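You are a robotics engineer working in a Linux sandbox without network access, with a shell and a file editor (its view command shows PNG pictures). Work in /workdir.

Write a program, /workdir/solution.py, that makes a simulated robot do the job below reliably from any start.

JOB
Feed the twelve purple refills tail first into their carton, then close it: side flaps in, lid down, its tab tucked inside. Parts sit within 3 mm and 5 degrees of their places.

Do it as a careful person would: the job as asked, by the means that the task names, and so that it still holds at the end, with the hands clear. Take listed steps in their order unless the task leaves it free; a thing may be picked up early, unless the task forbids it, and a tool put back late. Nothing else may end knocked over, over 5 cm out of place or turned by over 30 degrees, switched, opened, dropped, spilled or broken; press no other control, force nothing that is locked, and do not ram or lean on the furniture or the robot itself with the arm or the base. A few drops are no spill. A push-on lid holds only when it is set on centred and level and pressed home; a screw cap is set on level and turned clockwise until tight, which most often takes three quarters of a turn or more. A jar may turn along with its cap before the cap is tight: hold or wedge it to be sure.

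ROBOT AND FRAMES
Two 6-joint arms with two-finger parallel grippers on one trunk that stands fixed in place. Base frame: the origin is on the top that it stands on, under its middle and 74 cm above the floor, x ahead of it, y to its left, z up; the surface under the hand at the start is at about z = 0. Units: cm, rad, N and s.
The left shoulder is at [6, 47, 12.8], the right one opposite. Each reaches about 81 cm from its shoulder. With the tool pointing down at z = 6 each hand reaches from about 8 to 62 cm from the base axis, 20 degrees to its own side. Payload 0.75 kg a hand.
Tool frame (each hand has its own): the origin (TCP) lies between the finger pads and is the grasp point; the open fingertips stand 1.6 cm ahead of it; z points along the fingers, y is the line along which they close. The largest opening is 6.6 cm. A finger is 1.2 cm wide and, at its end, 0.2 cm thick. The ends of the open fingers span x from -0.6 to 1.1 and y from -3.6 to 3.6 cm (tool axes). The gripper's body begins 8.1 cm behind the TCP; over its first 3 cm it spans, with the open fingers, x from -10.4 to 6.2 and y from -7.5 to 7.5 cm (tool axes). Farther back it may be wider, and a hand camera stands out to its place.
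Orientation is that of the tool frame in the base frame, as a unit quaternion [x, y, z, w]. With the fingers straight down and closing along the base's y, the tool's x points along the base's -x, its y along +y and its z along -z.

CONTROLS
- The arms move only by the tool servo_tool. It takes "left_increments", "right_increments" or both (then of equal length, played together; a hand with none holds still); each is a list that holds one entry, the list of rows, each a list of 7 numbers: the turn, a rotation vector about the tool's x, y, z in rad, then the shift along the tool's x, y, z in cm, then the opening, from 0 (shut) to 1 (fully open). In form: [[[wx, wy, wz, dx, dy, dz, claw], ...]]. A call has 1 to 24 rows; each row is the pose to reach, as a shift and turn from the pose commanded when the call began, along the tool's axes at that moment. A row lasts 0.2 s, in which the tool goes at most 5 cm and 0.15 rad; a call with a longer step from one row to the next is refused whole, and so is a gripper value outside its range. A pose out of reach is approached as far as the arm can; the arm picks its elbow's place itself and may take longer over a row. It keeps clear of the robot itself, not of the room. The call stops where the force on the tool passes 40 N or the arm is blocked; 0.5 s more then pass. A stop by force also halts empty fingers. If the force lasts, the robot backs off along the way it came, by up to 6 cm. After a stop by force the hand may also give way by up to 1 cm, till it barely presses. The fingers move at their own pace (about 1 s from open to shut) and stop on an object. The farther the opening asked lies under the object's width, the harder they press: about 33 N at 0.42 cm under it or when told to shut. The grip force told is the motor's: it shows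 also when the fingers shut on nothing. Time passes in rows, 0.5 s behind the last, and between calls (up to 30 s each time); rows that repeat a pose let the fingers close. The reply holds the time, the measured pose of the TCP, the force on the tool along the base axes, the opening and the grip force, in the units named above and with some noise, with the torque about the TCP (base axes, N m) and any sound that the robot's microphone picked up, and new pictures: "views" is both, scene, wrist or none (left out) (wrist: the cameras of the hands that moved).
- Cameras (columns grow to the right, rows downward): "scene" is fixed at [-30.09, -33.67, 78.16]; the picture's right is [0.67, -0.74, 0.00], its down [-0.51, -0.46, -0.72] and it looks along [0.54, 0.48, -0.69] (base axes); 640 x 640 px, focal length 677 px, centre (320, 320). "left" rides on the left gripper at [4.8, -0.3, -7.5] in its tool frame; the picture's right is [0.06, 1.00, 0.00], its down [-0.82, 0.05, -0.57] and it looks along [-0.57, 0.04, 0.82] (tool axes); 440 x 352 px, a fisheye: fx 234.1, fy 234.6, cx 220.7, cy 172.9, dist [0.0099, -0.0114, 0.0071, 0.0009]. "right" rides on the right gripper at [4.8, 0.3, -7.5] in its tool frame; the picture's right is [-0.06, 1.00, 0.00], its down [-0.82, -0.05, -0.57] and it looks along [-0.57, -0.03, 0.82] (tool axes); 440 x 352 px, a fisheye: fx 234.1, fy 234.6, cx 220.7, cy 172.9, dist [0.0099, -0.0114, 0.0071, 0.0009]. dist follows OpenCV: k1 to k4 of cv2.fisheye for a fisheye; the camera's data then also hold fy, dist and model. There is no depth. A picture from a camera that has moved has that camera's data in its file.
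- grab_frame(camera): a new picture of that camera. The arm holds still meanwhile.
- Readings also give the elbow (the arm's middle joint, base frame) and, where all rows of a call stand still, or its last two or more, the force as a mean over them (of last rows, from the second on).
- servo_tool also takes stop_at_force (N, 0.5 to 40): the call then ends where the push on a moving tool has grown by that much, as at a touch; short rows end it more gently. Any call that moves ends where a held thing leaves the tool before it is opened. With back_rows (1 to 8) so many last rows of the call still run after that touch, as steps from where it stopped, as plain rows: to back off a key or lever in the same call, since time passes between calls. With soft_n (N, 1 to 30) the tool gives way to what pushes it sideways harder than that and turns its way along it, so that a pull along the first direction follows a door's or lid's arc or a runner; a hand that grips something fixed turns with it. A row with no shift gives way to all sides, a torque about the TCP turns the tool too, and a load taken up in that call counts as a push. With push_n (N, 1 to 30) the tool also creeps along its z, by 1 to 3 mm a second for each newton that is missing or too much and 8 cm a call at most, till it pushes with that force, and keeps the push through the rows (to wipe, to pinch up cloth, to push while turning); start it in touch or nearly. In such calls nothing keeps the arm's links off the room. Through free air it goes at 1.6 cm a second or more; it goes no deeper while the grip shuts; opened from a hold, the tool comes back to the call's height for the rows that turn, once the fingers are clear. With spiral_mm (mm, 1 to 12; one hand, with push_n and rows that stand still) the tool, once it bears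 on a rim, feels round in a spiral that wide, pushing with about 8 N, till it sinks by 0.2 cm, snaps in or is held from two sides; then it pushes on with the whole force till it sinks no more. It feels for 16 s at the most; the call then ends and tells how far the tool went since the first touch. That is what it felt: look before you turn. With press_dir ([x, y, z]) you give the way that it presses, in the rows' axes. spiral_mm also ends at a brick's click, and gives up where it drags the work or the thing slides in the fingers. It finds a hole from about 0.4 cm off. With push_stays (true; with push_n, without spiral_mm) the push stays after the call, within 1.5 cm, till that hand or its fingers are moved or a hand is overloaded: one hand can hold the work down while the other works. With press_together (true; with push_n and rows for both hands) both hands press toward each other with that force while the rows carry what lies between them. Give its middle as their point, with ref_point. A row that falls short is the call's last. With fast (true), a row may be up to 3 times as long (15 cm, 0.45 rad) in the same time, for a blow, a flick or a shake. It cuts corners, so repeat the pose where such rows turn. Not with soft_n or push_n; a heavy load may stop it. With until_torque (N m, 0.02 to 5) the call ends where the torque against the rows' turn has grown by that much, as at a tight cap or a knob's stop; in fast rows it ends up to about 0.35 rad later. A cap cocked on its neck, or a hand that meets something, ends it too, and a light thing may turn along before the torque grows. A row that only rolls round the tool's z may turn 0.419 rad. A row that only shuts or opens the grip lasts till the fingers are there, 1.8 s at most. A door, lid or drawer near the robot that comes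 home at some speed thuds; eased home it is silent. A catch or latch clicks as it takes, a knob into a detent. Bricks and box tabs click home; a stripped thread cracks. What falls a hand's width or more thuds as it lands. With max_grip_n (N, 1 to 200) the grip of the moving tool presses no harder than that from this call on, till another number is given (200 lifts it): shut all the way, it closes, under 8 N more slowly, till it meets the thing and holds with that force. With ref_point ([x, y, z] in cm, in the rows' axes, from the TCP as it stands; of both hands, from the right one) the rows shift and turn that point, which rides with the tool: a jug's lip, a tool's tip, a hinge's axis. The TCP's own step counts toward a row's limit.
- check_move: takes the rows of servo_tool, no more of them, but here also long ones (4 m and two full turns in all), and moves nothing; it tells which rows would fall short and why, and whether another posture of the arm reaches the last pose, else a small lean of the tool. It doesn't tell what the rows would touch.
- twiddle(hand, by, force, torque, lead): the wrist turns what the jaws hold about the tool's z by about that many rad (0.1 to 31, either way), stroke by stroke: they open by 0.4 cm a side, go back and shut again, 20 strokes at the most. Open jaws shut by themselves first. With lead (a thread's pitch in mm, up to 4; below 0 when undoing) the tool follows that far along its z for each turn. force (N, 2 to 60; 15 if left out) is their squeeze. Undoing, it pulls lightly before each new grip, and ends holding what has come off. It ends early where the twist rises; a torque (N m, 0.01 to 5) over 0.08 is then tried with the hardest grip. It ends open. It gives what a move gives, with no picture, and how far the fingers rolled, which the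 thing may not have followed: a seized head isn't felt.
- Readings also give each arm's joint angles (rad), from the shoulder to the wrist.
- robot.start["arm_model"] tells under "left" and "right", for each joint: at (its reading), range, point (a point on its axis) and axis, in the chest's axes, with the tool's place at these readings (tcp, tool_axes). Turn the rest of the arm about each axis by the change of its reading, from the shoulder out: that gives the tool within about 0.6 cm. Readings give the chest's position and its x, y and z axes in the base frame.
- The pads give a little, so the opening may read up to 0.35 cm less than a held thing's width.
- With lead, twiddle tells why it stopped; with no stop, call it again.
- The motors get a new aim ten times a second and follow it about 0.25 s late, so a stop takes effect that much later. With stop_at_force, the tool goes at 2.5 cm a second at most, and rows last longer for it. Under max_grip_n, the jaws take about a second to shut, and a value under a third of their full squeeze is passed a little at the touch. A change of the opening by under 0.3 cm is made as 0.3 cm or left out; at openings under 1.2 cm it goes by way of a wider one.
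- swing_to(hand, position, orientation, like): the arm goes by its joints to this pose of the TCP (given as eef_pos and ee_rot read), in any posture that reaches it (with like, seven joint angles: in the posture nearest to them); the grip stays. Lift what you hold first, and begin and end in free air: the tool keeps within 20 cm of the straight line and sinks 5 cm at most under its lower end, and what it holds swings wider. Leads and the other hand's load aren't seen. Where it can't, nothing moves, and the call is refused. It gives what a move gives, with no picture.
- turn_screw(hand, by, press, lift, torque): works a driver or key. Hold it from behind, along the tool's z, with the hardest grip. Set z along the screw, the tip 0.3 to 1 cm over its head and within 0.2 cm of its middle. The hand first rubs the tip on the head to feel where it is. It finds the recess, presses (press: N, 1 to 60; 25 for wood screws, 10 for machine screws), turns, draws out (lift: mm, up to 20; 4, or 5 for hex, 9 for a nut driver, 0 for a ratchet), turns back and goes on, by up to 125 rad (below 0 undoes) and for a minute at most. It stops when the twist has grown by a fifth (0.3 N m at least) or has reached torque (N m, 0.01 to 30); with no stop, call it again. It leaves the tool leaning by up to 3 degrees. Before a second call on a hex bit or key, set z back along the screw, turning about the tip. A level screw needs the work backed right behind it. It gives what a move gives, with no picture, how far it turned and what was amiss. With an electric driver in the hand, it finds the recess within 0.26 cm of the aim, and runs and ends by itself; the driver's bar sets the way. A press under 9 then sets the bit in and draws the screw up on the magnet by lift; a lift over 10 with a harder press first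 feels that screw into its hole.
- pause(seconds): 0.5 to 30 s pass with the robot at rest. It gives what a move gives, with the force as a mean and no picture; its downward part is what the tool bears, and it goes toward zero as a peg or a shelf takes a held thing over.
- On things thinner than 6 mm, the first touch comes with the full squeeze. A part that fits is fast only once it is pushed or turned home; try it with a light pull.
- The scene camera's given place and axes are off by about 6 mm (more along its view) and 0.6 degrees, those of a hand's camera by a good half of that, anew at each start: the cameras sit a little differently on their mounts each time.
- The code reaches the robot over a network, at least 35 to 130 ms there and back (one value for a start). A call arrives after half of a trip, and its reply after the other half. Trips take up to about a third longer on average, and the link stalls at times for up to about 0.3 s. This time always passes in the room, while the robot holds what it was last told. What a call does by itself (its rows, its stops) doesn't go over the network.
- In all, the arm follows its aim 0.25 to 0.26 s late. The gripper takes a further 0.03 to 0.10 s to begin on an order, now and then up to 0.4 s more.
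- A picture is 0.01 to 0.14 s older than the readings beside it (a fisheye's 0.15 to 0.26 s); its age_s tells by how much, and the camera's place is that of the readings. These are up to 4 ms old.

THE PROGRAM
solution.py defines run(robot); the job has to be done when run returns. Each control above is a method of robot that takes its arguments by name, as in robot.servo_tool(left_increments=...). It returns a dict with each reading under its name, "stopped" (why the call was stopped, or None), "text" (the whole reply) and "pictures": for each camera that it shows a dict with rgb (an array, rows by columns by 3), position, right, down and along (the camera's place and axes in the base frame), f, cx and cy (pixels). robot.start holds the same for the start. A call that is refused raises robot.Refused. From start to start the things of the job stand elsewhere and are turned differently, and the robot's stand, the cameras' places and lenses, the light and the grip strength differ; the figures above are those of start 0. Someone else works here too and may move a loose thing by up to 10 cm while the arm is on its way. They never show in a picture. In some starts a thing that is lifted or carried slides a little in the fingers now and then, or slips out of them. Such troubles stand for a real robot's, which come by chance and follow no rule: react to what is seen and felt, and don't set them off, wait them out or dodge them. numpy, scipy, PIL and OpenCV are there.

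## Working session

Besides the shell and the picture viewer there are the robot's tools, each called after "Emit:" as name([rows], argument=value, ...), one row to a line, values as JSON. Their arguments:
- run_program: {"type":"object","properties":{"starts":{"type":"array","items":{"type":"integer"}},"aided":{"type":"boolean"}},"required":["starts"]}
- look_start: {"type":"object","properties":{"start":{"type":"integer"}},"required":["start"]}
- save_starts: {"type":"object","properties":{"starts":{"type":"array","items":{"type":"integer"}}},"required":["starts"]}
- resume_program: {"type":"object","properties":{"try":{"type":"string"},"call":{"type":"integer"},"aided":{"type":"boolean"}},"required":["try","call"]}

Start 0 reads:
clock: 0.0
left_eef_pos: [26.46, 11.7, 29.85]
left_ee_rot: [0.003, 1.0, 0.008, -0.006]
left_wrist_force: [0.1, -0.4, 0.6]
left_ft_torque: [0.02, -0.03, 0.02]
left_grip_width: 6.6
left_gripper_force: 0.0
left_joint angles: [1.045, 0.229, 0.0, 1.031, 0.002, 1.901, 1.04]
left_elbow: [12.28, 36.11, 40.71]
right_eef_pos: [27.72, -7.92, 29.75]
right_ee_rot: [-0.004, 1.0, -0.01, -0.005]
right_wrist_force: [-0.5, -0.5, -0.7]
right_ft_torque: [0.06, 0.02, -0.02]
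right_grip_width: 6.6
right_gripper_force: 0.0
right_joint angles: [1.063, 0.419, 0.0, 0.744, 0.002, 2.002, 1.056]
right_elbow: [14.61, -31.6, 37.8]
chest position: [0.02, -0.01, 12.79]
chest axes: [[1.0, 0.0, 0.0], [0.0, 1.0, 0.0], [0.0, 0.0, 1.0]]
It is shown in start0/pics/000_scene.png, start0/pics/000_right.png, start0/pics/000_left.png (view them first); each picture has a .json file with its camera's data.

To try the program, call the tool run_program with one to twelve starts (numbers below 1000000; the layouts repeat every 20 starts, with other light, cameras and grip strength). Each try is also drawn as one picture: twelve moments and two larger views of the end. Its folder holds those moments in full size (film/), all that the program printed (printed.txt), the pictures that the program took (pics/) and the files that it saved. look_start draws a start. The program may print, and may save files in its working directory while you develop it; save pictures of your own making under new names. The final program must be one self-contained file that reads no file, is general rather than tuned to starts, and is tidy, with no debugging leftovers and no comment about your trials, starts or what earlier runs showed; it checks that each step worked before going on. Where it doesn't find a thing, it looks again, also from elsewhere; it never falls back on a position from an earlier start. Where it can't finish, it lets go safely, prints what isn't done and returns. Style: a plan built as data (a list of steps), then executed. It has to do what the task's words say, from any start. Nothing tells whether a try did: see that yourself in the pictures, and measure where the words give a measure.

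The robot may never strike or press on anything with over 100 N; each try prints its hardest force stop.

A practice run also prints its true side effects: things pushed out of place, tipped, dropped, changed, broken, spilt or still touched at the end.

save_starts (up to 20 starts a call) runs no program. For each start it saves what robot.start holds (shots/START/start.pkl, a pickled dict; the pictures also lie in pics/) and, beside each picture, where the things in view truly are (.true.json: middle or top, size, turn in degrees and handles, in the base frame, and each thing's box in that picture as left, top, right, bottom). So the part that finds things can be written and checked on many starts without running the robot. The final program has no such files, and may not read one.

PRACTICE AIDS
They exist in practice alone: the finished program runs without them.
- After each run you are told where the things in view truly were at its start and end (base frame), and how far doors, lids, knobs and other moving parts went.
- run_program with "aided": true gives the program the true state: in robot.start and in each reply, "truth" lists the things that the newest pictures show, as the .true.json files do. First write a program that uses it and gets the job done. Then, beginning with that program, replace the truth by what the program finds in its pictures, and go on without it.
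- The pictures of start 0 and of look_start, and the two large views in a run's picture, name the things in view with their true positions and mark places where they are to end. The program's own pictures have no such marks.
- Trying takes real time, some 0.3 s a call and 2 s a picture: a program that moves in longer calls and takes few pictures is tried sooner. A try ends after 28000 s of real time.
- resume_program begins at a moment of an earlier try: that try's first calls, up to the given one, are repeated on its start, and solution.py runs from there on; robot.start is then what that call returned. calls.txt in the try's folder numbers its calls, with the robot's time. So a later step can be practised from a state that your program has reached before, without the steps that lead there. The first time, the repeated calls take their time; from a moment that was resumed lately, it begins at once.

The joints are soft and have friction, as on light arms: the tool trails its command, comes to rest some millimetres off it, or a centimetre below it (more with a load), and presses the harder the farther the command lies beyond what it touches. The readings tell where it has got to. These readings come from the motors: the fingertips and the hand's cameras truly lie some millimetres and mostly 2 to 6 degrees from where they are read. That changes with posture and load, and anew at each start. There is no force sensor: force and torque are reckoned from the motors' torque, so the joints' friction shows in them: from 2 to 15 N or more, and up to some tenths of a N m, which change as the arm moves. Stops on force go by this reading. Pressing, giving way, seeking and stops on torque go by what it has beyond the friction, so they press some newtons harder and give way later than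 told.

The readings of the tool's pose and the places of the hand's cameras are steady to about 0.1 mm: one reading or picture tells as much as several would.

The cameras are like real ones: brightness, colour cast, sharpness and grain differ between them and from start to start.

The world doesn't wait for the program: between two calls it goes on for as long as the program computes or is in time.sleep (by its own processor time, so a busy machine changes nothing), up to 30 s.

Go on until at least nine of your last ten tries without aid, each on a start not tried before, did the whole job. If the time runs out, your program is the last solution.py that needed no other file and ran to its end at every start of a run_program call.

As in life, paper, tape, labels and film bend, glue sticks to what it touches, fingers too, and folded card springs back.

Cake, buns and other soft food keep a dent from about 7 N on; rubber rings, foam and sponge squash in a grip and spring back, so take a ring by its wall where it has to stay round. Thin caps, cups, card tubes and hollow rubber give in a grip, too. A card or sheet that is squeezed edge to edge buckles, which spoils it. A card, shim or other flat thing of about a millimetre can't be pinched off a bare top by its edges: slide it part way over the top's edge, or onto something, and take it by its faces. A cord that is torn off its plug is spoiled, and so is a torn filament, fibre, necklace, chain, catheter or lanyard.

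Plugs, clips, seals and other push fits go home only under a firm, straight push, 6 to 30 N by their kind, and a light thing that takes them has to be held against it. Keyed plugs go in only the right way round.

```bash
cd /workdir; ls -laR . | head -50; cat start0/pics/*.json; nproc; free -g; python3 -V
```

```text
.:
total 16
drwxr-xr-x  4 agent agent 4096 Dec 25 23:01 .
drwxr-xr-x 22 root  root  4096 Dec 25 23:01 ..
drwxr-xr-x  2 agent agent 4096 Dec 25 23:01 pics
drwxr-xr-x  3 agent agent 4096 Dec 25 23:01 start0

./pics:
total 8
drwxr-xr-x 2 agent agent 4096 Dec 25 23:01 .
drwxr-xr-x 4 agent agent 4096 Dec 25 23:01 ..

./start0:
total 12
drwxr-xr-x 3 agent agent 4096 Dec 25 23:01 .
drwxr-xr-x 4 agent agent 4096 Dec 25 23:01 ..
drwxr-xr-x 2 agent agent 4096 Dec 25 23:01 pics

./start0/pics:
total 968
drwxr-xr-x 2 agent agent   4096 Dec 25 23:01 .
drwxr-xr-x 3 agent agent   4096 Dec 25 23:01 ..
-rw-r--r-- 1 agent agent    271 Jan  1  1970 000_left.json
-rw-r--r-- 1 agent agent 223352 Jan  1  1970 000_left.png
-rw-r--r-- 1 agent agent    271 Jan  1  1970 000_right.json
-rw-r--r-- 1 agent agent 225611 Jan  1  1970 000_right.png
-rw-r--r-- 1 agent agent    196 Jan  1  1970 000_scene.json
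-rw-r--r-- 1 agent agent 515813 Jan  1  1970 000_scene.png
{"position": [21.77, 11.24, 37.48], "right": [-0.0557, 0.9984, 0.0161], "down": [0.8235, 0.0368, 0.5662], "along": [0.5647, 0.0448, -0.8241], "f": 234.1, "cx": 220.7, "cy": 172.9, "fy": 234.6, "dist": [0.0099, -0.0114, 0.0071, 0.0009], "model": "fisheye", "age_s": 0.235}{"position": [22.94, -7.51, 37.16], "right": [0.0508, 0.9985, -0.0209], "down": [0.8238, -0.0301, 0.566], "along": [0.5645, -0.046, -0.8241], "f": 234.1, "cx": 220.7, "cy": 172.9, "fy": 234.6, "dist": [0.0099, -0.0114, 0.0071, 0.0009], "model": "fisheye", "age_s": 0.206}{"position": [-30.09, -33.67, 78.16], "right": [0.6691, -0.7431, 0.0], "down": [-0.5144, -0.4631, -0.7218], "along": [0.5364, 0.483, -0.6921], "f": 676.7, "cx": 320.0, "cy": 320.0, "age_s": 0.091}2
               total        used        free      shared  buff/cache   available
Mem:               3           0           3           0           0           3
Swap:              0           0           0
Python 3.13.15
```

View /workdir/start0/pics/000_scene.png

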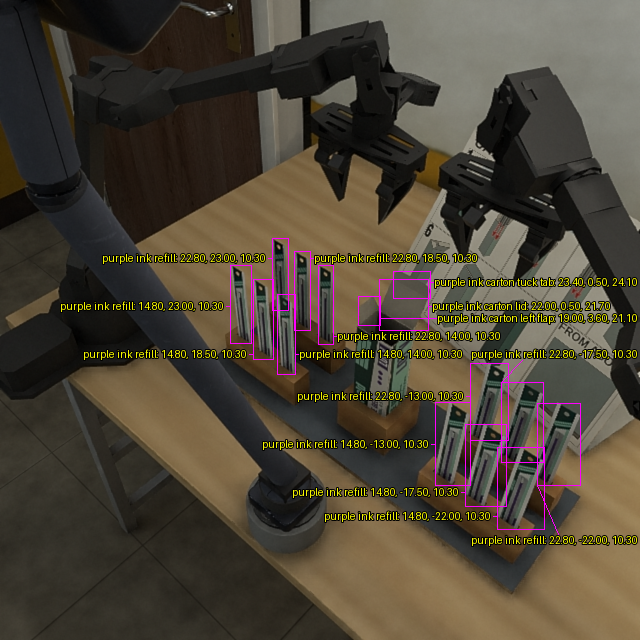

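View /workdir/start0/pics/000_right.png

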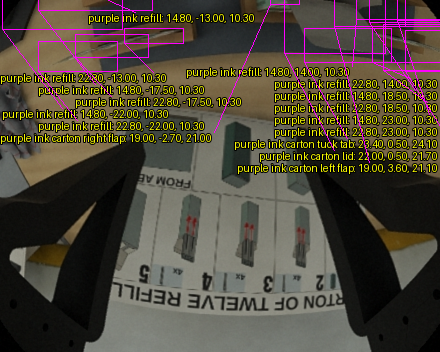

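View /workdir/start0/pics/000_left.png

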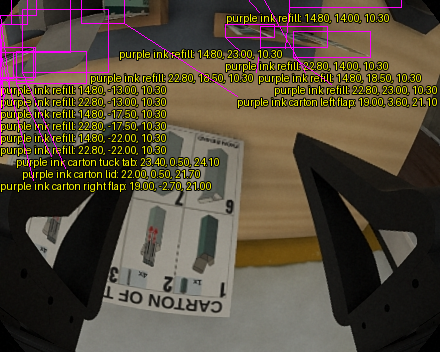

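Emit:
save_starts(starts=[0,1,2,3,4,5,6,7,8,9,10,11,12,13,14,15,16,17,18,19])

```text
shots/0: start.pkl, pics/000_scene.true.json, pics/000_right.true.json, pics/000_left.true.json
shots/1: start.pkl, pics/000_scene.true.json, pics/000_right.true.json, pics/000_left.true.json
shots/2: start.pkl, pics/000_scene.true.json, pics/000_right.true.json, pics/000_left.true.json
shots/3: start.pkl, pics/000_scene.true.json, pics/000_right.true.json, pics/000_left.true.json
shots/4: start.pkl, pics/000_scene.true.json, pics/000_right.true.json, pics/000_left.true.json
shots/5: start.pkl, pics/000_scene.true.json, pics/000_right.true.json, pics/000_left.true.json
shots/6: start.pkl, pics/000_scene.true.json, pics/000_right.true.json, pics/000_left.true.json
shots/7: start.pkl, pics/000_scene.true.json, pics/000_right.true.json, pics/000_left.true.json
shots/8: start.pkl, pics/000_scene.true.json, pics/000_right.true.json, pics/000_left.true.json
shots/9: start.pkl, pics/000_scene.true.json, pics/000_right.true.json, pics/000_left.true.json
shots/10: start.pkl, pics/000_scene.true.json, pics/000_right.true.json, pics/000_left.true.json
shots/11: start.pkl, pics/000_scene.true.json, pics/000_right.true.json, pics/000_left.true.json
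shots/12: start.pkl, pics/000_scene.true.json, pics/000_right.true.json, pics/000_left.true.json
shots/13: start.pkl, pics/000_scene.true.json, pics/000_right.true.json, pics/000_left.true.json
shots/14: start.pkl, pics/000_scene.true.json, pics/000_right.true.json, pics/000_left.true.json
shots/15: start.pkl, pics/000_scene.true.json, pics/000_right.true.json, pics/000_left.true.json
shots/16: start.pkl, pics/000_scene.true.json, pics/000_right.true.json, pics/000_left.true.json
shots/17: start.pkl, pics/000_scene.true.json, pics/000_right.true.json, pics/000_left.true.json
shots/18: start.pkl, pics/000_scene.true.json, pics/000_right.true.json, pics/000_left.true.json
shots/19: start.pkl, pics/000_scene.true.json, pics/000_right.true.json, pics/000_left.true.json
```

Emit:
look_start(start=1)

```text
clock: 0.0
left_eef_pos: [27.16, 10.01, 29.78]
left_ee_rot: [0.002, 1.0, 0.009, -0.005]
left_wrist_force: [0.4, 0.2, 0.3]
left_ft_torque: [0.05, 0.03, 0.02]
left_grip_width: 6.6
left_gripper_force: 0.0
left_joint angles: [1.051, 0.311, 0.0, 0.913, 0.0, 1.939, 1.045]
left_elbow: [13.41, 34.09, 39.51]
right_eef_pos: [25.8, -12.97, 29.84]
right_ee_rot: [-0.005, 1.0, -0.008, -0.006]
right_wrist_force: [0.6, -0.3, -0.3]
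right_ft_torque: [0.02, 0.0, 0.01]
right_grip_width: 6.6
right_gripper_force: 0.1
right_joint angles: [1.042, 0.171, 0.0, 1.114, 0.003, 1.876, 1.035]
right_elbow: [11.49, -37.5, 41.39]
chest position: [-0.01, 0.02, 12.82]
chest axes: [[1.0, 0.0004, 0.0], [-0.0004, 1.0, 0.0], [0.0, 0.0, 1.0]]
pictures: runs/002_start1/pics/000_scene.png, runs/002_start1/pics/000_right.png, runs/002_start1/pics/000_left.png
```

```bash
cd /workdir; cat shots/0/pics/000_scene.true.json | python3 -m json.tool --compact | head -c 9000; echo; python3 -c "
import pickle
d=pickle.load(open('shots/0/start.pkl','rb'))
for k,v in d.items():
    if k=='pictures':
        for c,p in v.items(): print(c,{a:(b if a!='rgb' else b.shape) for a,b in p.items()})
    else: print(k,repr(v))
"
```

```text
{"time_s":0.0,"things":[{"name":"purple ink refill","centre":[14.8,14.0,10.3],"size":[18.0,2.7,0.4],"yaw":180.0,"tilt":90,"foot_top_z":[1.3,19.3],"box":[277,294,295,374]},{"name":"purple ink refill","centre":[22.8,14.0,10.3],"size":[18.0,2.7,0.4],"yaw":180.0,"tilt":90,"foot_top_z":[1.3,19.3],"box":[318,265,333,344]},{"name":"purple ink refill","centre":[14.8,18.5,10.3],"size":[18.0,2.7,0.4],"yaw":180.0,"tilt":90,"foot_top_z":[1.3,19.3],"box":[253,279,273,359]},{"name":"purple ink refill","centre":[22.8,18.5,10.3],"size":[18.0,2.7,0.4],"yaw":180.0,"tilt":90,"foot_top_z":[1.3,19.3],"box":[294,251,310,330]},{"name":"purple ink refill","centre":[14.8,23.0,10.3],"size":[18.0,2.7,0.4],"yaw":180.0,"tilt":90,"foot_top_z":[1.3,19.3],"box":[230,265,251,343]},{"name":"purple ink refill","centre":[22.8,23.0,10.3],"size":[18.0,2.7,0.4],"yaw":180.0,"tilt":90,"foot_top_z":[1.3,19.3],"box":[272,238,288,310]},{"name":"purple ink refill","centre":[14.8,-13.0,10.3],"size":[18.0,2.7,0.4],"yaw":180.0,"tilt":90,"foot_top_z":[1.3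,19.3],"box":[435,402,470,485]},{"name":"purple ink refill","centre":[22.8,-13.0,10.3],"size":[18.0,2.7,0.4],"yaw":180.0,"tilt":90,"foot_top_z":[1.3,19.3],"box":[470,363,508,440]},{"name":"purple ink refill","centre":[14.8,-17.5,10.3],"size":[18.0,2.7,0.4],"yaw":180.0,"tilt":90,"foot_top_z":[1.3,19.3],"box":[465,424,506,506]},{"name":"purple ink refill","centre":[22.8,-17.5,10.3],"size":[18.0,2.7,0.4],"yaw":180.0,"tilt":90,"foot_top_z":[1.3,19.3],"box":[501,382,543,462]},{"name":"purple ink refill","centre":[14.8,-22.0,10.3],"size":[18.0,2.7,0.4],"yaw":180.0,"tilt":90,"foot_top_z":[1.3,19.3],"box":[497,447,544,529]},{"name":"purple ink refill","centre":[22.8,-22.0,10.3],"size":[18.0,2.7,0.4],"yaw":180.0,"tilt":90,"foot_top_z":[1.3,19.3],"box":[537,403,580,485]},{"name":"purple ink carton tuck tab","centre":[23.4,0.5,24.1],"handles":[[23.6,0.5,24.6]],"moves":"turns","axis":[0.0,-1.0,0.0],"pivot":[23.2,0.5,23.5],"now":12.0,"shut_open":[100.0,0.0],"box":[393,271,430,298]},{"name":"purple ink carton lid","centre":[22.0,0.5,21.7],"handles":[[23.1,0.5,23.3]],"moves":"turns","axis":[0.0,1.0,0.0],"pivot":[20.9,0.5,20.1],"now":122.0,"shut_open":[0.0,150.0],"box":[379,279,428,330]},{"name":"purple ink carton right flap","centre":[19.0,-2.7,21.0],"handles":[[18.8,-3.1,21.7]],"moves":"turns","axis":[1.0,0.0,0.0],"pivot":[18.8,-2.2,20.1],"now":118.0,"shut_open":[0.0,140.0]},{"name":"purple ink carton left flap","centre":[19.0,3.6,21.1],"handles":[[18.8,3.9,21.7]],"moves":"turns","axis":[-1.0,0.0,0.0],"pivot":[18.8,3.2,20.1],"now":112.0,"shut_open":[0.0,140.0],"box":[358,296,380,325]}]}

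stopped None
text 'clock: 0.0\nleft_eef_pos: [26.46, 11.7, 29.85]\nleft_ee_rot: [0.003, 1.0, 0.008, -0.006]\nleft_wrist_force: [0.1, -0.4, 0.6]\nleft_ft_torque: [0.02, -0.03, 0.02]\nleft_grip_width: 6.6\nleft_gripper_force: 0.0\nleft_joint angles: [1.045, 0.229, 0.0, 1.031, 0.002, 1.901, 1.04]\nleft_elbow: [12.28, 36.11, 40.71]\nright_eef_pos: [27.72, -7.92, 29.75]\nright_ee_rot: [-0.004, 1.0, -0.01, -0.005]\nright_wrist_force: [-0.5, -0.5, -0.7]\nright_ft_torque: [0.06, 0.02, -0.02]\nright_grip_width: 6.6\nright_gripper_force: 0.0\nright_joint angles: [1.063, 0.419, 0.0, 0.744, 0.002, 2.002, 1.056]\nright_elbow: [14.61, -31.6, 37.8]\nchest position: [0.02, -0.01, 12.79]\nchest axes: [[1.0, 0.0, 0.0], [0.0, 1.0, 0.0], [0.0, 0.0, 1.0]]'
clock 0.0
left_eef_pos [26.46, 11.7, 29.85]
left_ee_rot [0.003, 1.0, 0.008, -0.006]
left_wrist_force [0.1, -0.4, 0.6]
left_ft_torque [0.02, -0.03, 0.02]
left_grip_width 6.6
left_gripper_force 0.0
left_joint angles [1.045, 0.229, 0.0, 1.031, 0.002, 1.901, 1.04]
left_elbow [12.28, 36.11, 40.71]
right_eef_pos [27.72, -7.92, 29.75]
right_ee_rot [-0.004, 1.0, -0.01, -0.005]
right_wrist_force [-0.5, -0.5, -0.7]
right_ft_torque [0.06, 0.02, -0.02]
right_grip_width 6.6
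right_gripper_force 0.0
right_joint angles [1.063, 0.419, 0.0, 0.744, 0.002, 2.002, 1.056]
right_elbow [14.61, -31.6, 37.8]
chest position [0.02, -0.01, 12.79]
chest axes [[1.0, 0.0, 0.0], [0.0, 1.0, 0.0], [0.0, 0.0, 1.0]]
scene {'position': array([-30.09, -33.67,  78.16]), 'right': array([ 0.6691, -0.7431,  0.    ]), 'down': array([-0.5144, -0.4631, -0.7218]), 'along': array([ 0.5364,  0.483 , -0.6921]), 'f': 676.7, 'cx': 320.0, 'cy': 320.0, 'age_s': 0.091, 'rgb': (640, 640, 3)}
right {'position': array([22.94, -7.51, 37.16]), 'right': array([ 0.0508,  0.9985, -0.0209]), 'down': array([ 0.8238, -0.0301,  0.566 ]), 'along': array([ 0.5645, -0.046 , -0.8241]), 'f': 234.1, 'cx': 220.7, 'cy': 172.9, 'fy': 234.6, 'dist': array([ 0.0099, -0.0114,  0.0071,  0.0009]), 'model': 'fisheye', 'age_s': 0.206, 'rgb': (352, 440, 3)}
left {'position': array([21.77, 11.24, 37.48]), 'right': array([-0.0557,  0.9984,  0.0161]), 'down': array([0.8235, 0.0368, 0.5662]), 'along': array([ 0.5647,  0.0448, -0.8241]), 'f': 234.1, 'cx': 220.7, 'cy': 172.9, 'fy': 234.6, 'dist': array([ 0.0099, -0.0114,  0.0071,  0.0009]), 'model': 'fisheye', 'age_s': 0.235, 'rgb': (352, 440, 3)}
arm_model {'left': {'at': [1.0451, 0.22916, 0.0, 1.03184, 0.00157, 1.90066, 1.03969], 'range': [[-3.05433, 3.05433], [-1.81514, 1.22173], [0.0, 0.0], [0.03491, 3.10669], [-3.05433, 3.05433], [-1.8326, 2.19911], [-3.05433, 3.05433]], 'point': [[6.0, 47.0, -4.8], [6.0, 47.0, 0.0], [6.0, 47.0, 0.0], [12.33, 36.09, 27.87], [21.89, 19.61, 33.96], [26.67, 11.38, 37.01], [26.55, 11.55, 26.54]], 'axis': [[0.0, 0.0, -1.0], [0.865, 0.5018, 0.0], [0.0, 0.0, 0.0], [0.865, 0.5018, 0.0], [-0.4779, 0.8238, -0.3049], [0.8652, 0.5014, -0.0015], [0.0113, -0.0166, 0.9998]], 'slides': [False, False, False, False, False, False, False], 'tcp':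 [26.45, 11.71, 17.04], 'tool_axes': [[-0.9999, 0.0051, 0.0106], [0.0053, 0.9999, 0.0165], [-0.0105, 0.0166, -0.9998]]}, 'right': {'at': [1.06325, 0.41853, 0.0, 0.74351, 0.00105, 2.00189, 1.05523], 'range': [[-3.05433, 3.05433], [-1.81514, 1.22173], [0.0, 0.0], [0.03491, 3.10669], [-3.05433, 3.05433], [-1.8326, 2.19911], [-3.05433, 3.05433]], 'point': [[6.0, -47.0, -4.8], [6.0, -47.0, 0.0], [6.0, -47.0, 0.0], [14.57, -31.59, 24.99], [23.49, -15.55, 32.94], [27.95, -7.53, 36.92], [27.83, -7.73, 26.44]], 'axis': [[0.0, 0.0, 1.0], [-0.874, 0.486, 0.0], [0.0, 0.0, 0.0], [-0.874, 0.486, 0.0], [0.446, 0.802, 0.3974], [-0.8742, 0.4856, 0.001], [-0.0118, -0.0192, -0.9997]], 'slides': [False, False, False, False, False, False, False], 'tcp': [27.72, -7.91, 16.95], 'tool_axes': [[-0.9999, -0.0077, 0.0112], [-0.0079, 0.9998, -0.0191], [-0.011, -0.0192, -0.9998]]}}
```

View /workdir/shots/0/pics/000_scene.png

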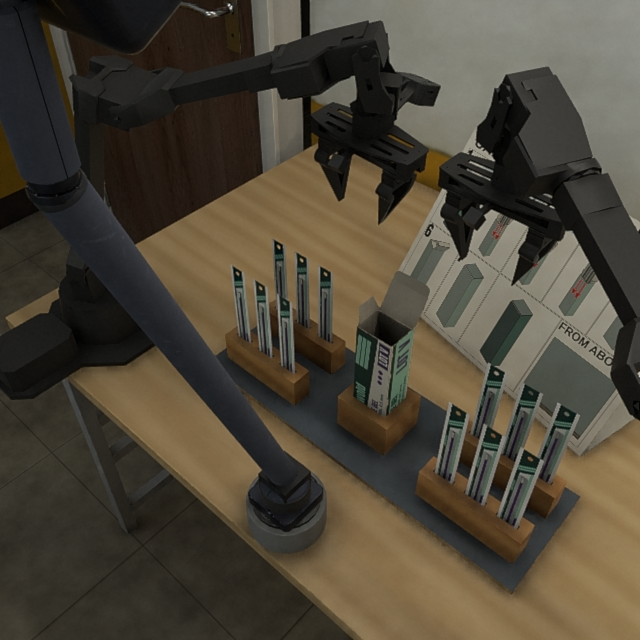

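```bash
cd /workdir; mkdir -p v; cat > dump.py <<'E'
import json,pickle,numpy as np
for s in range(20):
    T={}
    th=[]
    for c in ['scene','left','right']:
        for t in json.load(open(f'shots/{s}/pics/000_{c}.true.json'))['things']:
            k=(t['name'],tuple(t['centre']))
            if k not in T: T[k]=t
    d=pickle.load(open(f'shots/{s}/start.pkl','rb'))
    print('start',s,'scene',d['pictures']['scene']['position'],d['pictures']['scene']['f'],d['left_eef_pos'],d['right_eef_pos'],d['chest position'],d['chest axes'][0])
    print('  ',[(k[1][0],k[1][1],t['yaw']) for k,t in T.items() if 'refill' in k[0]], set((k[1][2],t['tilt']) for k,t in T.items() if 'refill' in k[0]))
    for k,t in T.items():
        if 'refill' not in k[0]: print('     ',k[0][11:],t.get('pivot'),t.get('axis'),t.get('now'))
E
python3 dump.py
python3 -c "
from PIL import Image
im=Image.open('shots/0/pics/000_scene.png').crop((320,250,600,560)).resize((1120,1240),Image.LANCZOS); im.save('v/a.png')
W=Image.new('RGB',(1600,1280))
for s in range(20):
    W.paste(Image.open(f'shots/{s}/pics/000_scene.png').resize((320,320),Image.LANCZOS),(s%5*320,s//5*320))
W.save('v/b.png')
"
```

```text
start 0 scene [-30.09 -33.67  78.16] 676.7 [26.46, 11.7, 29.85] [27.72, -7.92, 29.75] [0.02, -0.01, 12.79] [1.0, 0.0, 0.0]
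   [(14.8, 14.0, 180.0), (22.8, 14.0, 180.0), (14.8, 18.5, 180.0), (22.8, 18.5, 180.0), (14.8, 23.0, 180.0), (22.8, 23.0, 180.0), (14.8, -13.0, 180.0), (22.8, -13.0, 180.0), (14.8, -17.5, 180.0), (22.8, -17.5, 180.0), (14.8, -22.0, 180.0), (22.8, -22.0, 180.0)] {(10.3, 90)}
      carton tuck tab [23.2, 0.5, 23.5] [0.0, -1.0, 0.0] 12.0
      carton lid [20.9, 0.5, 20.1] [0.0, 1.0, 0.0] 122.0
      carton right flap [18.8, -2.2, 20.1] [1.0, 0.0, 0.0] 118.0
      carton left flap [18.8, 3.2, 20.1] [-1.0, 0.0, 0.0] 112.0
start 1 scene [-32.15  35.93  81.27] 731.5 [27.16, 10.01, 29.78] [25.8, -12.97, 29.84] [-0.01, 0.02, 12.82] [1.0, 0.0004, 0.0]
   [(14.8, 14.0, -180.0), (22.8, 14.0, -180.0), (14.8, 18.5, -180.0), (22.8, 18.5, -180.0), (14.8, 23.0, -180.0), (22.8, 23.0, -180.0), (14.8, -13.0, -180.0), (22.8, -13.0, -180.0), (14.8, -17.5, -180.0), (22.8, -17.5, -180.0), (14.8, -22.0, -180.0), (22.8, -22.0, -180.0)] {(10.3, 90)}
      carton tuck tab [23.2, 0.5, 23.5] [0.0, -1.0, 0.0] 12.0
      carton lid [20.9, 0.5, 20.1] [0.0, 1.0, 0.0] 122.0
      carton left flap [18.8, 3.2, 20.1] [-1.0, 0.0, 0.0] 112.0
      carton right flap [18.8, -2.2, 20.1] [1.0, 0.0, 0.0] 118.0
start 2 scene [-18.66 -54.72  78.05] 879.2 [27.16, 9.94, 29.82] [27.01, -10.07, 29.75] [-0.0, -0.0, 12.79] [1.0, 0.0004, 0.0]
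   [(14.8, 14.0, -180.0), (22.8, 14.0, -180.0), (14.8, 18.5, -180.0), (22.8, 18.5, -180.0), (14.8, 23.0, -180.0), (22.8, 23.0, -180.0), (14.8, -13.0, -180.0), (22.8, -13.0, -180.0), (14.8, -17.5, -180.0), (22.8, -17.5, -180.0), (14.8, -22.0, -180.0), (22.8, -22.0, -180.0)] {(10.3, 90)}
      carton tuck tab [23.2, 0.5, 23.5] [0.0, -1.0, 0.0] 12.0
      carton lid [20.9, 0.5, 20.1] [0.0, 1.0, 0.0] 122.0
      carton left flap [18.8, 3.2, 20.1] [-1.0, 0.0, 0.0] 112.0
      carton right flap [18.8, -2.2, 20.1] [1.0, 0.0, 0.0] 118.0
start 3 scene [-79.42  97.49 106.99] 879.2 [25.73, 13.24, 29.83] [26.66, -10.93, 29.75] [0.01, 0.02, 12.81] [1.0, 0.0, 0.0]
   [(14.8, 14.0, 180.0), (22.8, 14.0, 180.0), (14.8, 18.5, 180.0), (22.8, 18.5, 180.0), (14.8, 23.0, 180.0), (22.8, 23.0, 180.0), (14.8, -13.0, 180.0), (22.8, -13.0, 180.0), (14.8, -17.5, 180.0), (22.8, -17.5, 180.0), (14.8, -22.0, 180.0), (22.8, -22.0, 180.0)] {(10.3, 90)}
      carton tuck tab [23.2, 0.5, 23.5] [0.0, -1.0, 0.0] 12.0
      carton right flap [18.8, -2.2, 20.1] [1.0, 0.0, 0.0] 118.0
      carton lid [20.9, 0.5, 20.1] [0.0, 1.0, 0.0] 122.0
      carton left flap [18.8, 3.2, 20.1] [-1.0, 0.0, 0.0] 112.0
start 4 scene [-37.73  42.94  71.55] 682.6 [25.63, 13.47, 29.85] [27.11, -9.78, 31.92] [-0.01, 0.01, 12.8] [1.0, 0.0, 0.0]
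   [(14.8, 14.0, 180.0), (22.8, 14.0, 180.0), (14.8, 18.5, 180.0), (22.8, 18.5, 180.0), (14.8, 23.0, 180.0), (22.8, 23.0, 180.0), (14.8, -13.0, 180.0), (22.8, -13.0, 180.0), (14.8, -17.5, 180.0), (22.8, -17.5, 180.0), (14.8, -22.0, 180.0), (22.8, -22.0, 180.0)] {(10.3, 90)}
      carton tuck tab [23.2, 0.5, 23.5] [0.0, -1.0, 0.0] 12.0
      carton left flap [18.8, 3.2, 20.1] [-1.0, 0.0, 0.0] 112.0
      carton lid [20.9, 0.5, 20.1] [0.0, 1.0, 0.0] 122.0
      carton right flap [18.8, -2.2, 20.1] [1.0, 0.0, 0.0] 118.0
start 5 scene [-31.48  52.96  61.2 ] 748.8 [26.69, 11.26, 29.82] [26.67, -11.1, 29.78] [0.0, 0.02, 12.81] [1.0, 0.0004, 0.0]
   [(14.8, 14.0, -180.0), (22.8, 14.0, -180.0), (14.8, 18.5, -180.0), (22.8, 18.5, -180.0), (14.8, 23.0, -180.0), (22.8, 23.0, -180.0), (14.8, -13.0, -180.0), (22.8, -13.0, -180.0), (14.8, -17.5, -180.0), (22.8, -17.5, -180.0), (14.8, -22.0, -180.0), (22.8, -22.0, -180.0)] {(10.3, 90)}
      carton tuck tab [23.2, 0.5, 23.5] [0.0, -1.0, 0.0] 12.0
      carton left flap [18.8, 3.2, 20.1] [-1.0, 0.0, 0.0] 112.0
      carton lid [20.9, 0.5, 20.1] [0.0, 1.0, 0.0] 122.0
      carton right flap [18.8, -2.2, 20.1] [1.0, 0.0, 0.0] 118.0
start 6 scene [-53.08 -56.83  95.27] 879.2 [28.71, 20.71, 29.91] [28.25, -5.61, 29.73] [0.0, -0.0, 12.8] [1.0, 0.0004, 0.0]
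   [(14.8, 19.0, -180.0), (22.8, 19.0, -180.0), (14.8, 23.5, -180.0), (22.8, 23.5, -180.0), (14.8, 28.0, -180.0), (22.8, 28.0, -180.0), (14.8, -8.0, -180.0), (22.8, -8.0, -180.0), (14.8, -12.5, -180.0), (22.8, -12.5, -180.0), (14.8, -17.0, -180.0), (22.8, -17.0, -180.0)] {(10.3, 90)}
      carton tuck tab [23.2, 5.5, 23.5] [0.0, -1.0, 0.0] 12.0
      carton lid [20.8, 5.5, 20.1] [0.0, 1.0, 0.0] 122.0
      carton right flap [18.8, 2.8, 20.1] [1.0, 0.0, 0.0] 118.0
      carton left flap [18.8, 8.2, 20.1] [-1.0, 0.0, 0.0] 112.0
start 7 scene [-30.3  -42.42  85.  ] 643.2 [39.65, 46.88, 29.23] [34.8, -30.72, 29.92] [0.01, -0.0, 12.82] [1.0, 0.0, 0.0]
   [(14.8, 9.0, 180.0), (22.8, 9.0, 180.0), (14.8, 13.5, 180.0), (22.8, 13.5, 180.0), (14.8, 18.0, 180.0), (22.8, 18.0, 180.0), (14.8, -18.0, 180.0), (22.8, -18.0, 180.0), (14.8, -22.5, 180.0), (22.8, -22.5, 180.0), (14.8, -27.0, 180.0), (22.8, -27.0, 180.0), (18.8, -4.5, -90.0)] {(10.7, 0), (10.3, 90)}
      carton tuck tab [23.2, -4.5, 23.5] [0.0, -1.0, 0.0] 12.0
      carton lid [20.9, -4.5, 20.1] [0.0, 1.0, 0.0] 122.0
      carton left flap [18.8, -1.8, 20.1] [-1.0, 0.0, 0.0] 112.0
start 8 scene [-17.09 -39.82  82.89] 860.2 [27.35, 9.4, 29.76] [26.74, -10.73, 29.8] [0.01, -0.0, 12.79] [1.0, 0.0, 0.0]
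   [(14.8, 14.0, 180.0), (22.8, 14.0, 180.0), (14.8, 18.5, 180.0), (22.8, 18.5, 180.0), (14.8, 23.0, 180.0), (22.8, 23.0, 180.0), (14.8, -13.0, 180.0), (22.8, -13.0, 180.0), (14.8, -17.5, 180.0), (22.8, -17.5, 180.0), (14.8, -22.0, 180.0), (22.8, -22.0, 180.0)] {(10.3, 90)}
      carton tuck tab [23.2, 0.5, 23.5] [0.0, -1.0, 0.0] 12.0
      carton lid [20.9, 0.5, 20.1] [0.0, 1.0, 0.0] 122.0
      carton left flap [18.8, 3.2, 20.1] [-1.0, 0.0, 0.0] 112.0
      carton right flap [18.8, -2.2, 20.1] [1.0, 0.0, 0.0] 118.0
start 9 scene [-32.99 -55.52  63.75] 712.8 [30.96, 17.23, 29.85] [26.25, -11.98, 29.82] [0.01, -0.01, 12.81] [1.0, 0.0004, 0.0]
   [(14.8, 14.0, -180.0), (22.8, 14.0, -180.0), (14.8, 18.5, -180.0), (22.8, 18.5, -180.0), (14.8, 23.0, -180.0), (22.8, 23.0, -180.0), (14.8, -13.0, -180.0), (22.8, -13.0, -180.0), (14.8, -17.5, -180.0), (22.8, -17.5, -180.0), (14.8, -22.0, -180.0), (22.8, -22.0, -180.0)] {(10.3, 90)}
      carton tuck tab [23.2, 0.5, 23.5] [0.0, -1.0, 0.0] 12.0
      carton right flap [18.8, -2.2, 20.1] [1.0, 0.0, 0.0] 118.0
      carton lid [20.9, 0.5, 20.1] [0.0, 1.0, 0.0] 122.0
      carton left flap [18.8, 3.2, 20.1] [-1.0, 0.0, 0.0] 112.0
start 10 scene [-21.77 -69.09  54.72] 682.0 [27.19, 9.97, 29.81] [26.75, -10.83, 29.8] [-0.0, -0.0, 12.8] [1.0, 0.0, 0.0]
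   [(14.8, 14.0, 180.0), (22.8, 14.0, 180.0), (14.8, 18.5, 180.0), (22.8, 18.5, 180.0), (14.8, 23.0, 180.0), (22.8, 23.0, 180.0), (14.8, -13.0, 180.0), (22.8, -13.0, 180.0), (14.8, -17.5, 180.0), (22.8, -17.5, 180.0), (14.8, -22.0, 180.0), (22.8, -22.0, 180.0)] {(10.3, 90)}
      carton tuck tab [23.2, 0.5, 23.5] [0.0, -1.0, 0.0] 12.0
      carton right flap [18.8, -2.2, 20.1] [1.0, 0.0, 0.0] 118.0
      carton lid [20.9, 0.5, 20.1] [0.0, 1.0, 0.0] 122.0
      carton left flap [18.8, 3.2, 20.1] [-1.0, 0.0, 0.0] 112.0
start 11 scene [-14.02 -55.14  76.47] 774.3 [26.17, 12.42, 29.8] [26.35, -11.68, 29.79] [0.0, 0.0, 12.82] [1.0, 0.0004, 0.0]
   [(14.8, 14.0, -180.0), (22.8, 14.0, -180.0), (14.8, 18.5, -180.0), (22.8, 18.5, -180.0), (14.8, 23.0, -180.0), (22.8, 23.0, -180.0), (14.8, -13.0, -180.0), (22.8, -13.0, -180.0), (14.8, -17.5, -180.0), (22.8, -17.5, -180.0), (14.8, -22.0, -180.0), (22.8, -22.0, -180.0)] {(10.3, 90)}
      carton tuck tab [23.2, 0.5, 23.5] [0.0, -1.0, 0.0] 12.0
      carton left flap [18.8, 3.2, 20.1] [-1.0, 0.0, 0.0] 112.0
      carton right flap [18.8, -2.2, 20.1] [1.0, 0.0, 0.0] 118.0
      carton lid [20.9, 0.5, 20.1] [0.0, 1.0, 0.0] 122.0
start 12 scene [-22.95  39.96  82.55] 879.2 [28.44, 5.51, 29.72] [31.35, -27.68, 29.92] [0.0, -0.0, 12.8] [1.0, 0.0004, 0.0]
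   [(14.8, 9.0, -180.0), (22.8, 9.0, -180.0), (14.8, 13.5, -180.0), (22.8, 13.5, -180.0), (14.8, 18.0, -180.0), (22.8, 18.0, -180.0), (14.8, -18.0, -180.0), (22.8, -18.0, -180.0), (14.8, -22.5, -180.0), (22.8, -22.5, -180.0), (14.8, -27.0, -180.0), (22.8, -27.0, -180.0)] {(10.3, 90)}
      carton tuck tab [23.2, -4.5, 23.5] [0.0, -1.0, 0.0] 12.0
      carton lid [20.9, -4.5, 20.1] [0.0, 1.0, 0.0] 122.0
      carton left flap [18.8, -1.8, 20.1] [-1.0, 0.0, 0.0] 112.0
      carton right flap [18.8, -7.2, 20.1] [1.0, 0.0, 0.0] 118.0
start 13 scene [-14.05 -48.88  88.14] 760.0 [28.11, 6.63, 29.71] [31.53, -27.49, 29.97] [-0.0, 0.01, 12.8] [1.0, 0.0004, 0.0]
   [(14.8, 9.0, -180.0), (22.8, 9.0, -180.0), (14.8, 13.5, -180.0), (22.8, 13.5, -180.0), (14.8, 18.0, -180.0), (22.8, 18.0, -180.0), (14.8, -18.0, -180.0), (22.8, -18.0, -180.0), (14.8, -22.5, -180.0), (22.8, -22.5, -180.0), (14.8, -27.0, -180.0), (22.8, -27.0, -180.0)] {(10.3, 90)}
      carton tuck tab [23.2, -4.5, 23.5] [0.0, -1.0, 0.0] 12.0
      carton left flap [18.8, -1.8, 20.1] [-1.0, 0.0, 0.0] 112.0
      carton lid [20.9, -4.5, 20.1] [0.0, 1.0, 0.0] 122.0
      carton right flap [18.8, -7.2, 20.1] [1.0, 0.0, 0.0] 118.0
start 14 scene [-20.98 -33.22  96.8 ] 762.1 [29.99, 46.98, 32.43] [28.27, -21.28, 29.91] [0.02, -0.01, 12.8] [1.0, 0.0004, 0.0]
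   [(14.8, 9.0, -180.0), (22.8, 9.0, -180.0), (14.8, 13.5, -180.0), (22.8, 13.5, -180.0), (14.8, 18.0, -180.0), (22.8, 18.0, -180.0), (14.8, -18.0, -180.0), (22.8, -18.0, -180.0), (14.8, -22.5, -180.0), (22.8, -22.5, -180.0), (14.8, -27.0, -180.0), (22.8, -27.0, -180.0)] {(10.3, 90)}
      carton tuck tab [23.2, -4.5, 23.5] [0.0, -1.0, 0.0] 12.0
      carton right flap [18.8, -7.2, 20.1] [1.0, 0.0, 0.0] 118.0
      carton lid [20.9, -4.5, 20.1] [0.0, 1.0, 0.0] 122.0
      carton left flap [18.8, -1.8, 20.1] [-1.0, 0.0, 0.0] 112.0
start 15 scene [-24.27 -56.99  67.85] 723.4 [25.85, 13.09, 29.8] [26.93, -10.24, 29.78] [-0.0, -0.02, 12.81] [1.0, 0.0, 0.0]
   [(14.8, 14.0, 180.0), (22.8, 14.0, 180.0), (14.8, 18.5, 180.0), (22.8, 18.5, 180.0), (14.8, 23.0, 180.0), (22.8, 23.0, 180.0), (14.8, -13.0, 180.0), (22.8, -13.0, 180.0), (14.8, -17.5, 180.0), (22.8, -17.5, 180.0), (14.8, -22.0, 180.0), (22.8, -22.0, 180.0)] {(10.3, 90)}
      carton tuck tab [23.2, 0.5, 23.5] [0.0, -1.0, 0.0] 12.0
      carton right flap [18.8, -2.2, 20.1] [1.0, 0.0, 0.0] 118.0
      carton lid [20.9, 0.5, 20.1] [0.0, 1.0, 0.0] 122.0
      carton left flap [18.8, 3.2, 20.1] [-1.0, 0.0, 0.0] 112.0
start 16 scene [-21.26 -52.56  94.16] 879.2 [27.53, 22.32, 29.9] [30.03, -47.01, 32.41] [-0.0, -0.01, 12.78] [1.0, 0.0, 0.0]
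   [(14.8, 19.0, 180.0), (22.8, 19.0, 180.0), (14.8, 23.5, 180.0), (22.8, 23.5, 180.0), (14.8, 28.0, 180.0), (22.8, 28.0, 180.0), (14.8, -8.0, 180.0), (22.8, -8.0, 180.0), (14.8, -12.5, 180.0), (22.8, -12.5, 180.0), (14.8, -17.0, 180.0), (22.8, -17.0, 180.0)] {(10.3, 90)}
      carton tuck tab [23.2, 5.5, 23.5] [0.0, -1.0, 0.0] 12.0
      carton left flap [18.8, 8.2, 20.1] [-1.0, 0.0, 0.0] 112.0
      carton lid [20.9, 5.5, 20.1] [0.0, 1.0, 0.0] 122.0
      carton right flap [18.8, 2.8, 20.1] [1.0, 0.0, 0.0] 118.0
start 17 scene [-33.69 -44.05  69.2 ] 733.1 [26.8, 10.84, 29.79] [26.08, -12.48, 32.05] [-0.0, 0.0, 12.79] [1.0, 0.0, 0.0]
   [(14.8, 14.0, 180.0), (22.8, 14.0, 180.0), (14.8, 18.5, 180.0), (22.8, 18.5, 180.0), (14.8, 23.0, 180.0), (22.8, 23.0, 180.0), (14.8, -13.0, 180.0), (22.8, -13.0, 180.0), (14.8, -17.5, 180.0), (22.8, -17.5, 180.0), (14.8, -22.0, 180.0), (22.8, -22.0, 180.0)] {(10.3, 90)}
      carton tuck tab [23.2, 0.5, 23.5] [0.0, -1.0, 0.0] 12.0
      carton left flap [18.8, 3.2, 20.1] [-1.0, 0.0, 0.0] 112.0
      carton lid [20.9, 0.5, 20.1] [0.0, 1.0, 0.0] 122.0
      carton right flap [18.8, -2.2, 20.1] [1.0, 0.0, 0.0] 118.0
start 18 scene [-26.03  28.23  87.93] 694.2 [26.13, 12.49, 29.84] [26.43, -11.59, 29.84] [0.01, -0.01, 12.8] [1.0, 0.0004, 0.0]
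   [(14.8, 14.0, -180.0), (22.8, 14.0, -180.0), (14.8, 18.5, -180.0), (22.8, 18.5, -180.0), (14.8, 23.0, -180.0), (22.8, 23.0, -180.0), (14.8, -13.0, -180.0), (22.8, -13.0, -180.0), (14.8, -17.5, -180.0), (22.8, -17.5, -180.0), (14.8, -22.0, -180.0), (22.8, -22.0, -180.0)] {(10.3, 90)}
      carton tuck tab [23.2, 0.5, 23.5] [0.0, -1.0, 0.0] 12.0
      carton left flap [18.8, 3.2, 20.1] [-1.0, 0.0, 0.0] 112.0
      carton lid [20.9, 0.5, 20.1] [0.0, 1.0, 0.0] 122.0
      carton right flap [18.8, -2.2, 20.1] [1.0, 0.0, 0.0] 118.0
start 19 scene [-22.08  42.6   81.88] 789.8 [25.74, 13.34, 29.82] [26.79, -10.62, 29.76] [-0.01, -0.01, 12.8] [1.0, 0.0, 0.0]
   [(14.8, 14.0, 180.0), (22.8, 14.0, 180.0), (14.8, 18.5, 180.0), (22.8, 18.5, 180.0), (14.8, 23.0, 180.0), (22.8, 23.0, 180.0), (14.8, -13.0, 180.0), (22.8, -13.0, 180.0), (14.8, -17.5, 180.0), (22.8, -17.5, 180.0), (14.8, -22.0, 180.0), (22.8, -22.0, 180.0)] {(10.3, 90)}
      carton tuck tab [23.2, 0.5, 23.5] [0.0, -1.0, 0.0] 12.0
      carton left flap [18.8, 3.2, 20.1] [-1.0, 0.0, 0.0] 112.0
      carton right flap [18.8, -2.2, 20.1] [1.0, 0.0, 0.0] 118.0
      carton lid [20.9, 0.5, 20.1] [0.0, 1.0, 0.0] 122.0
```

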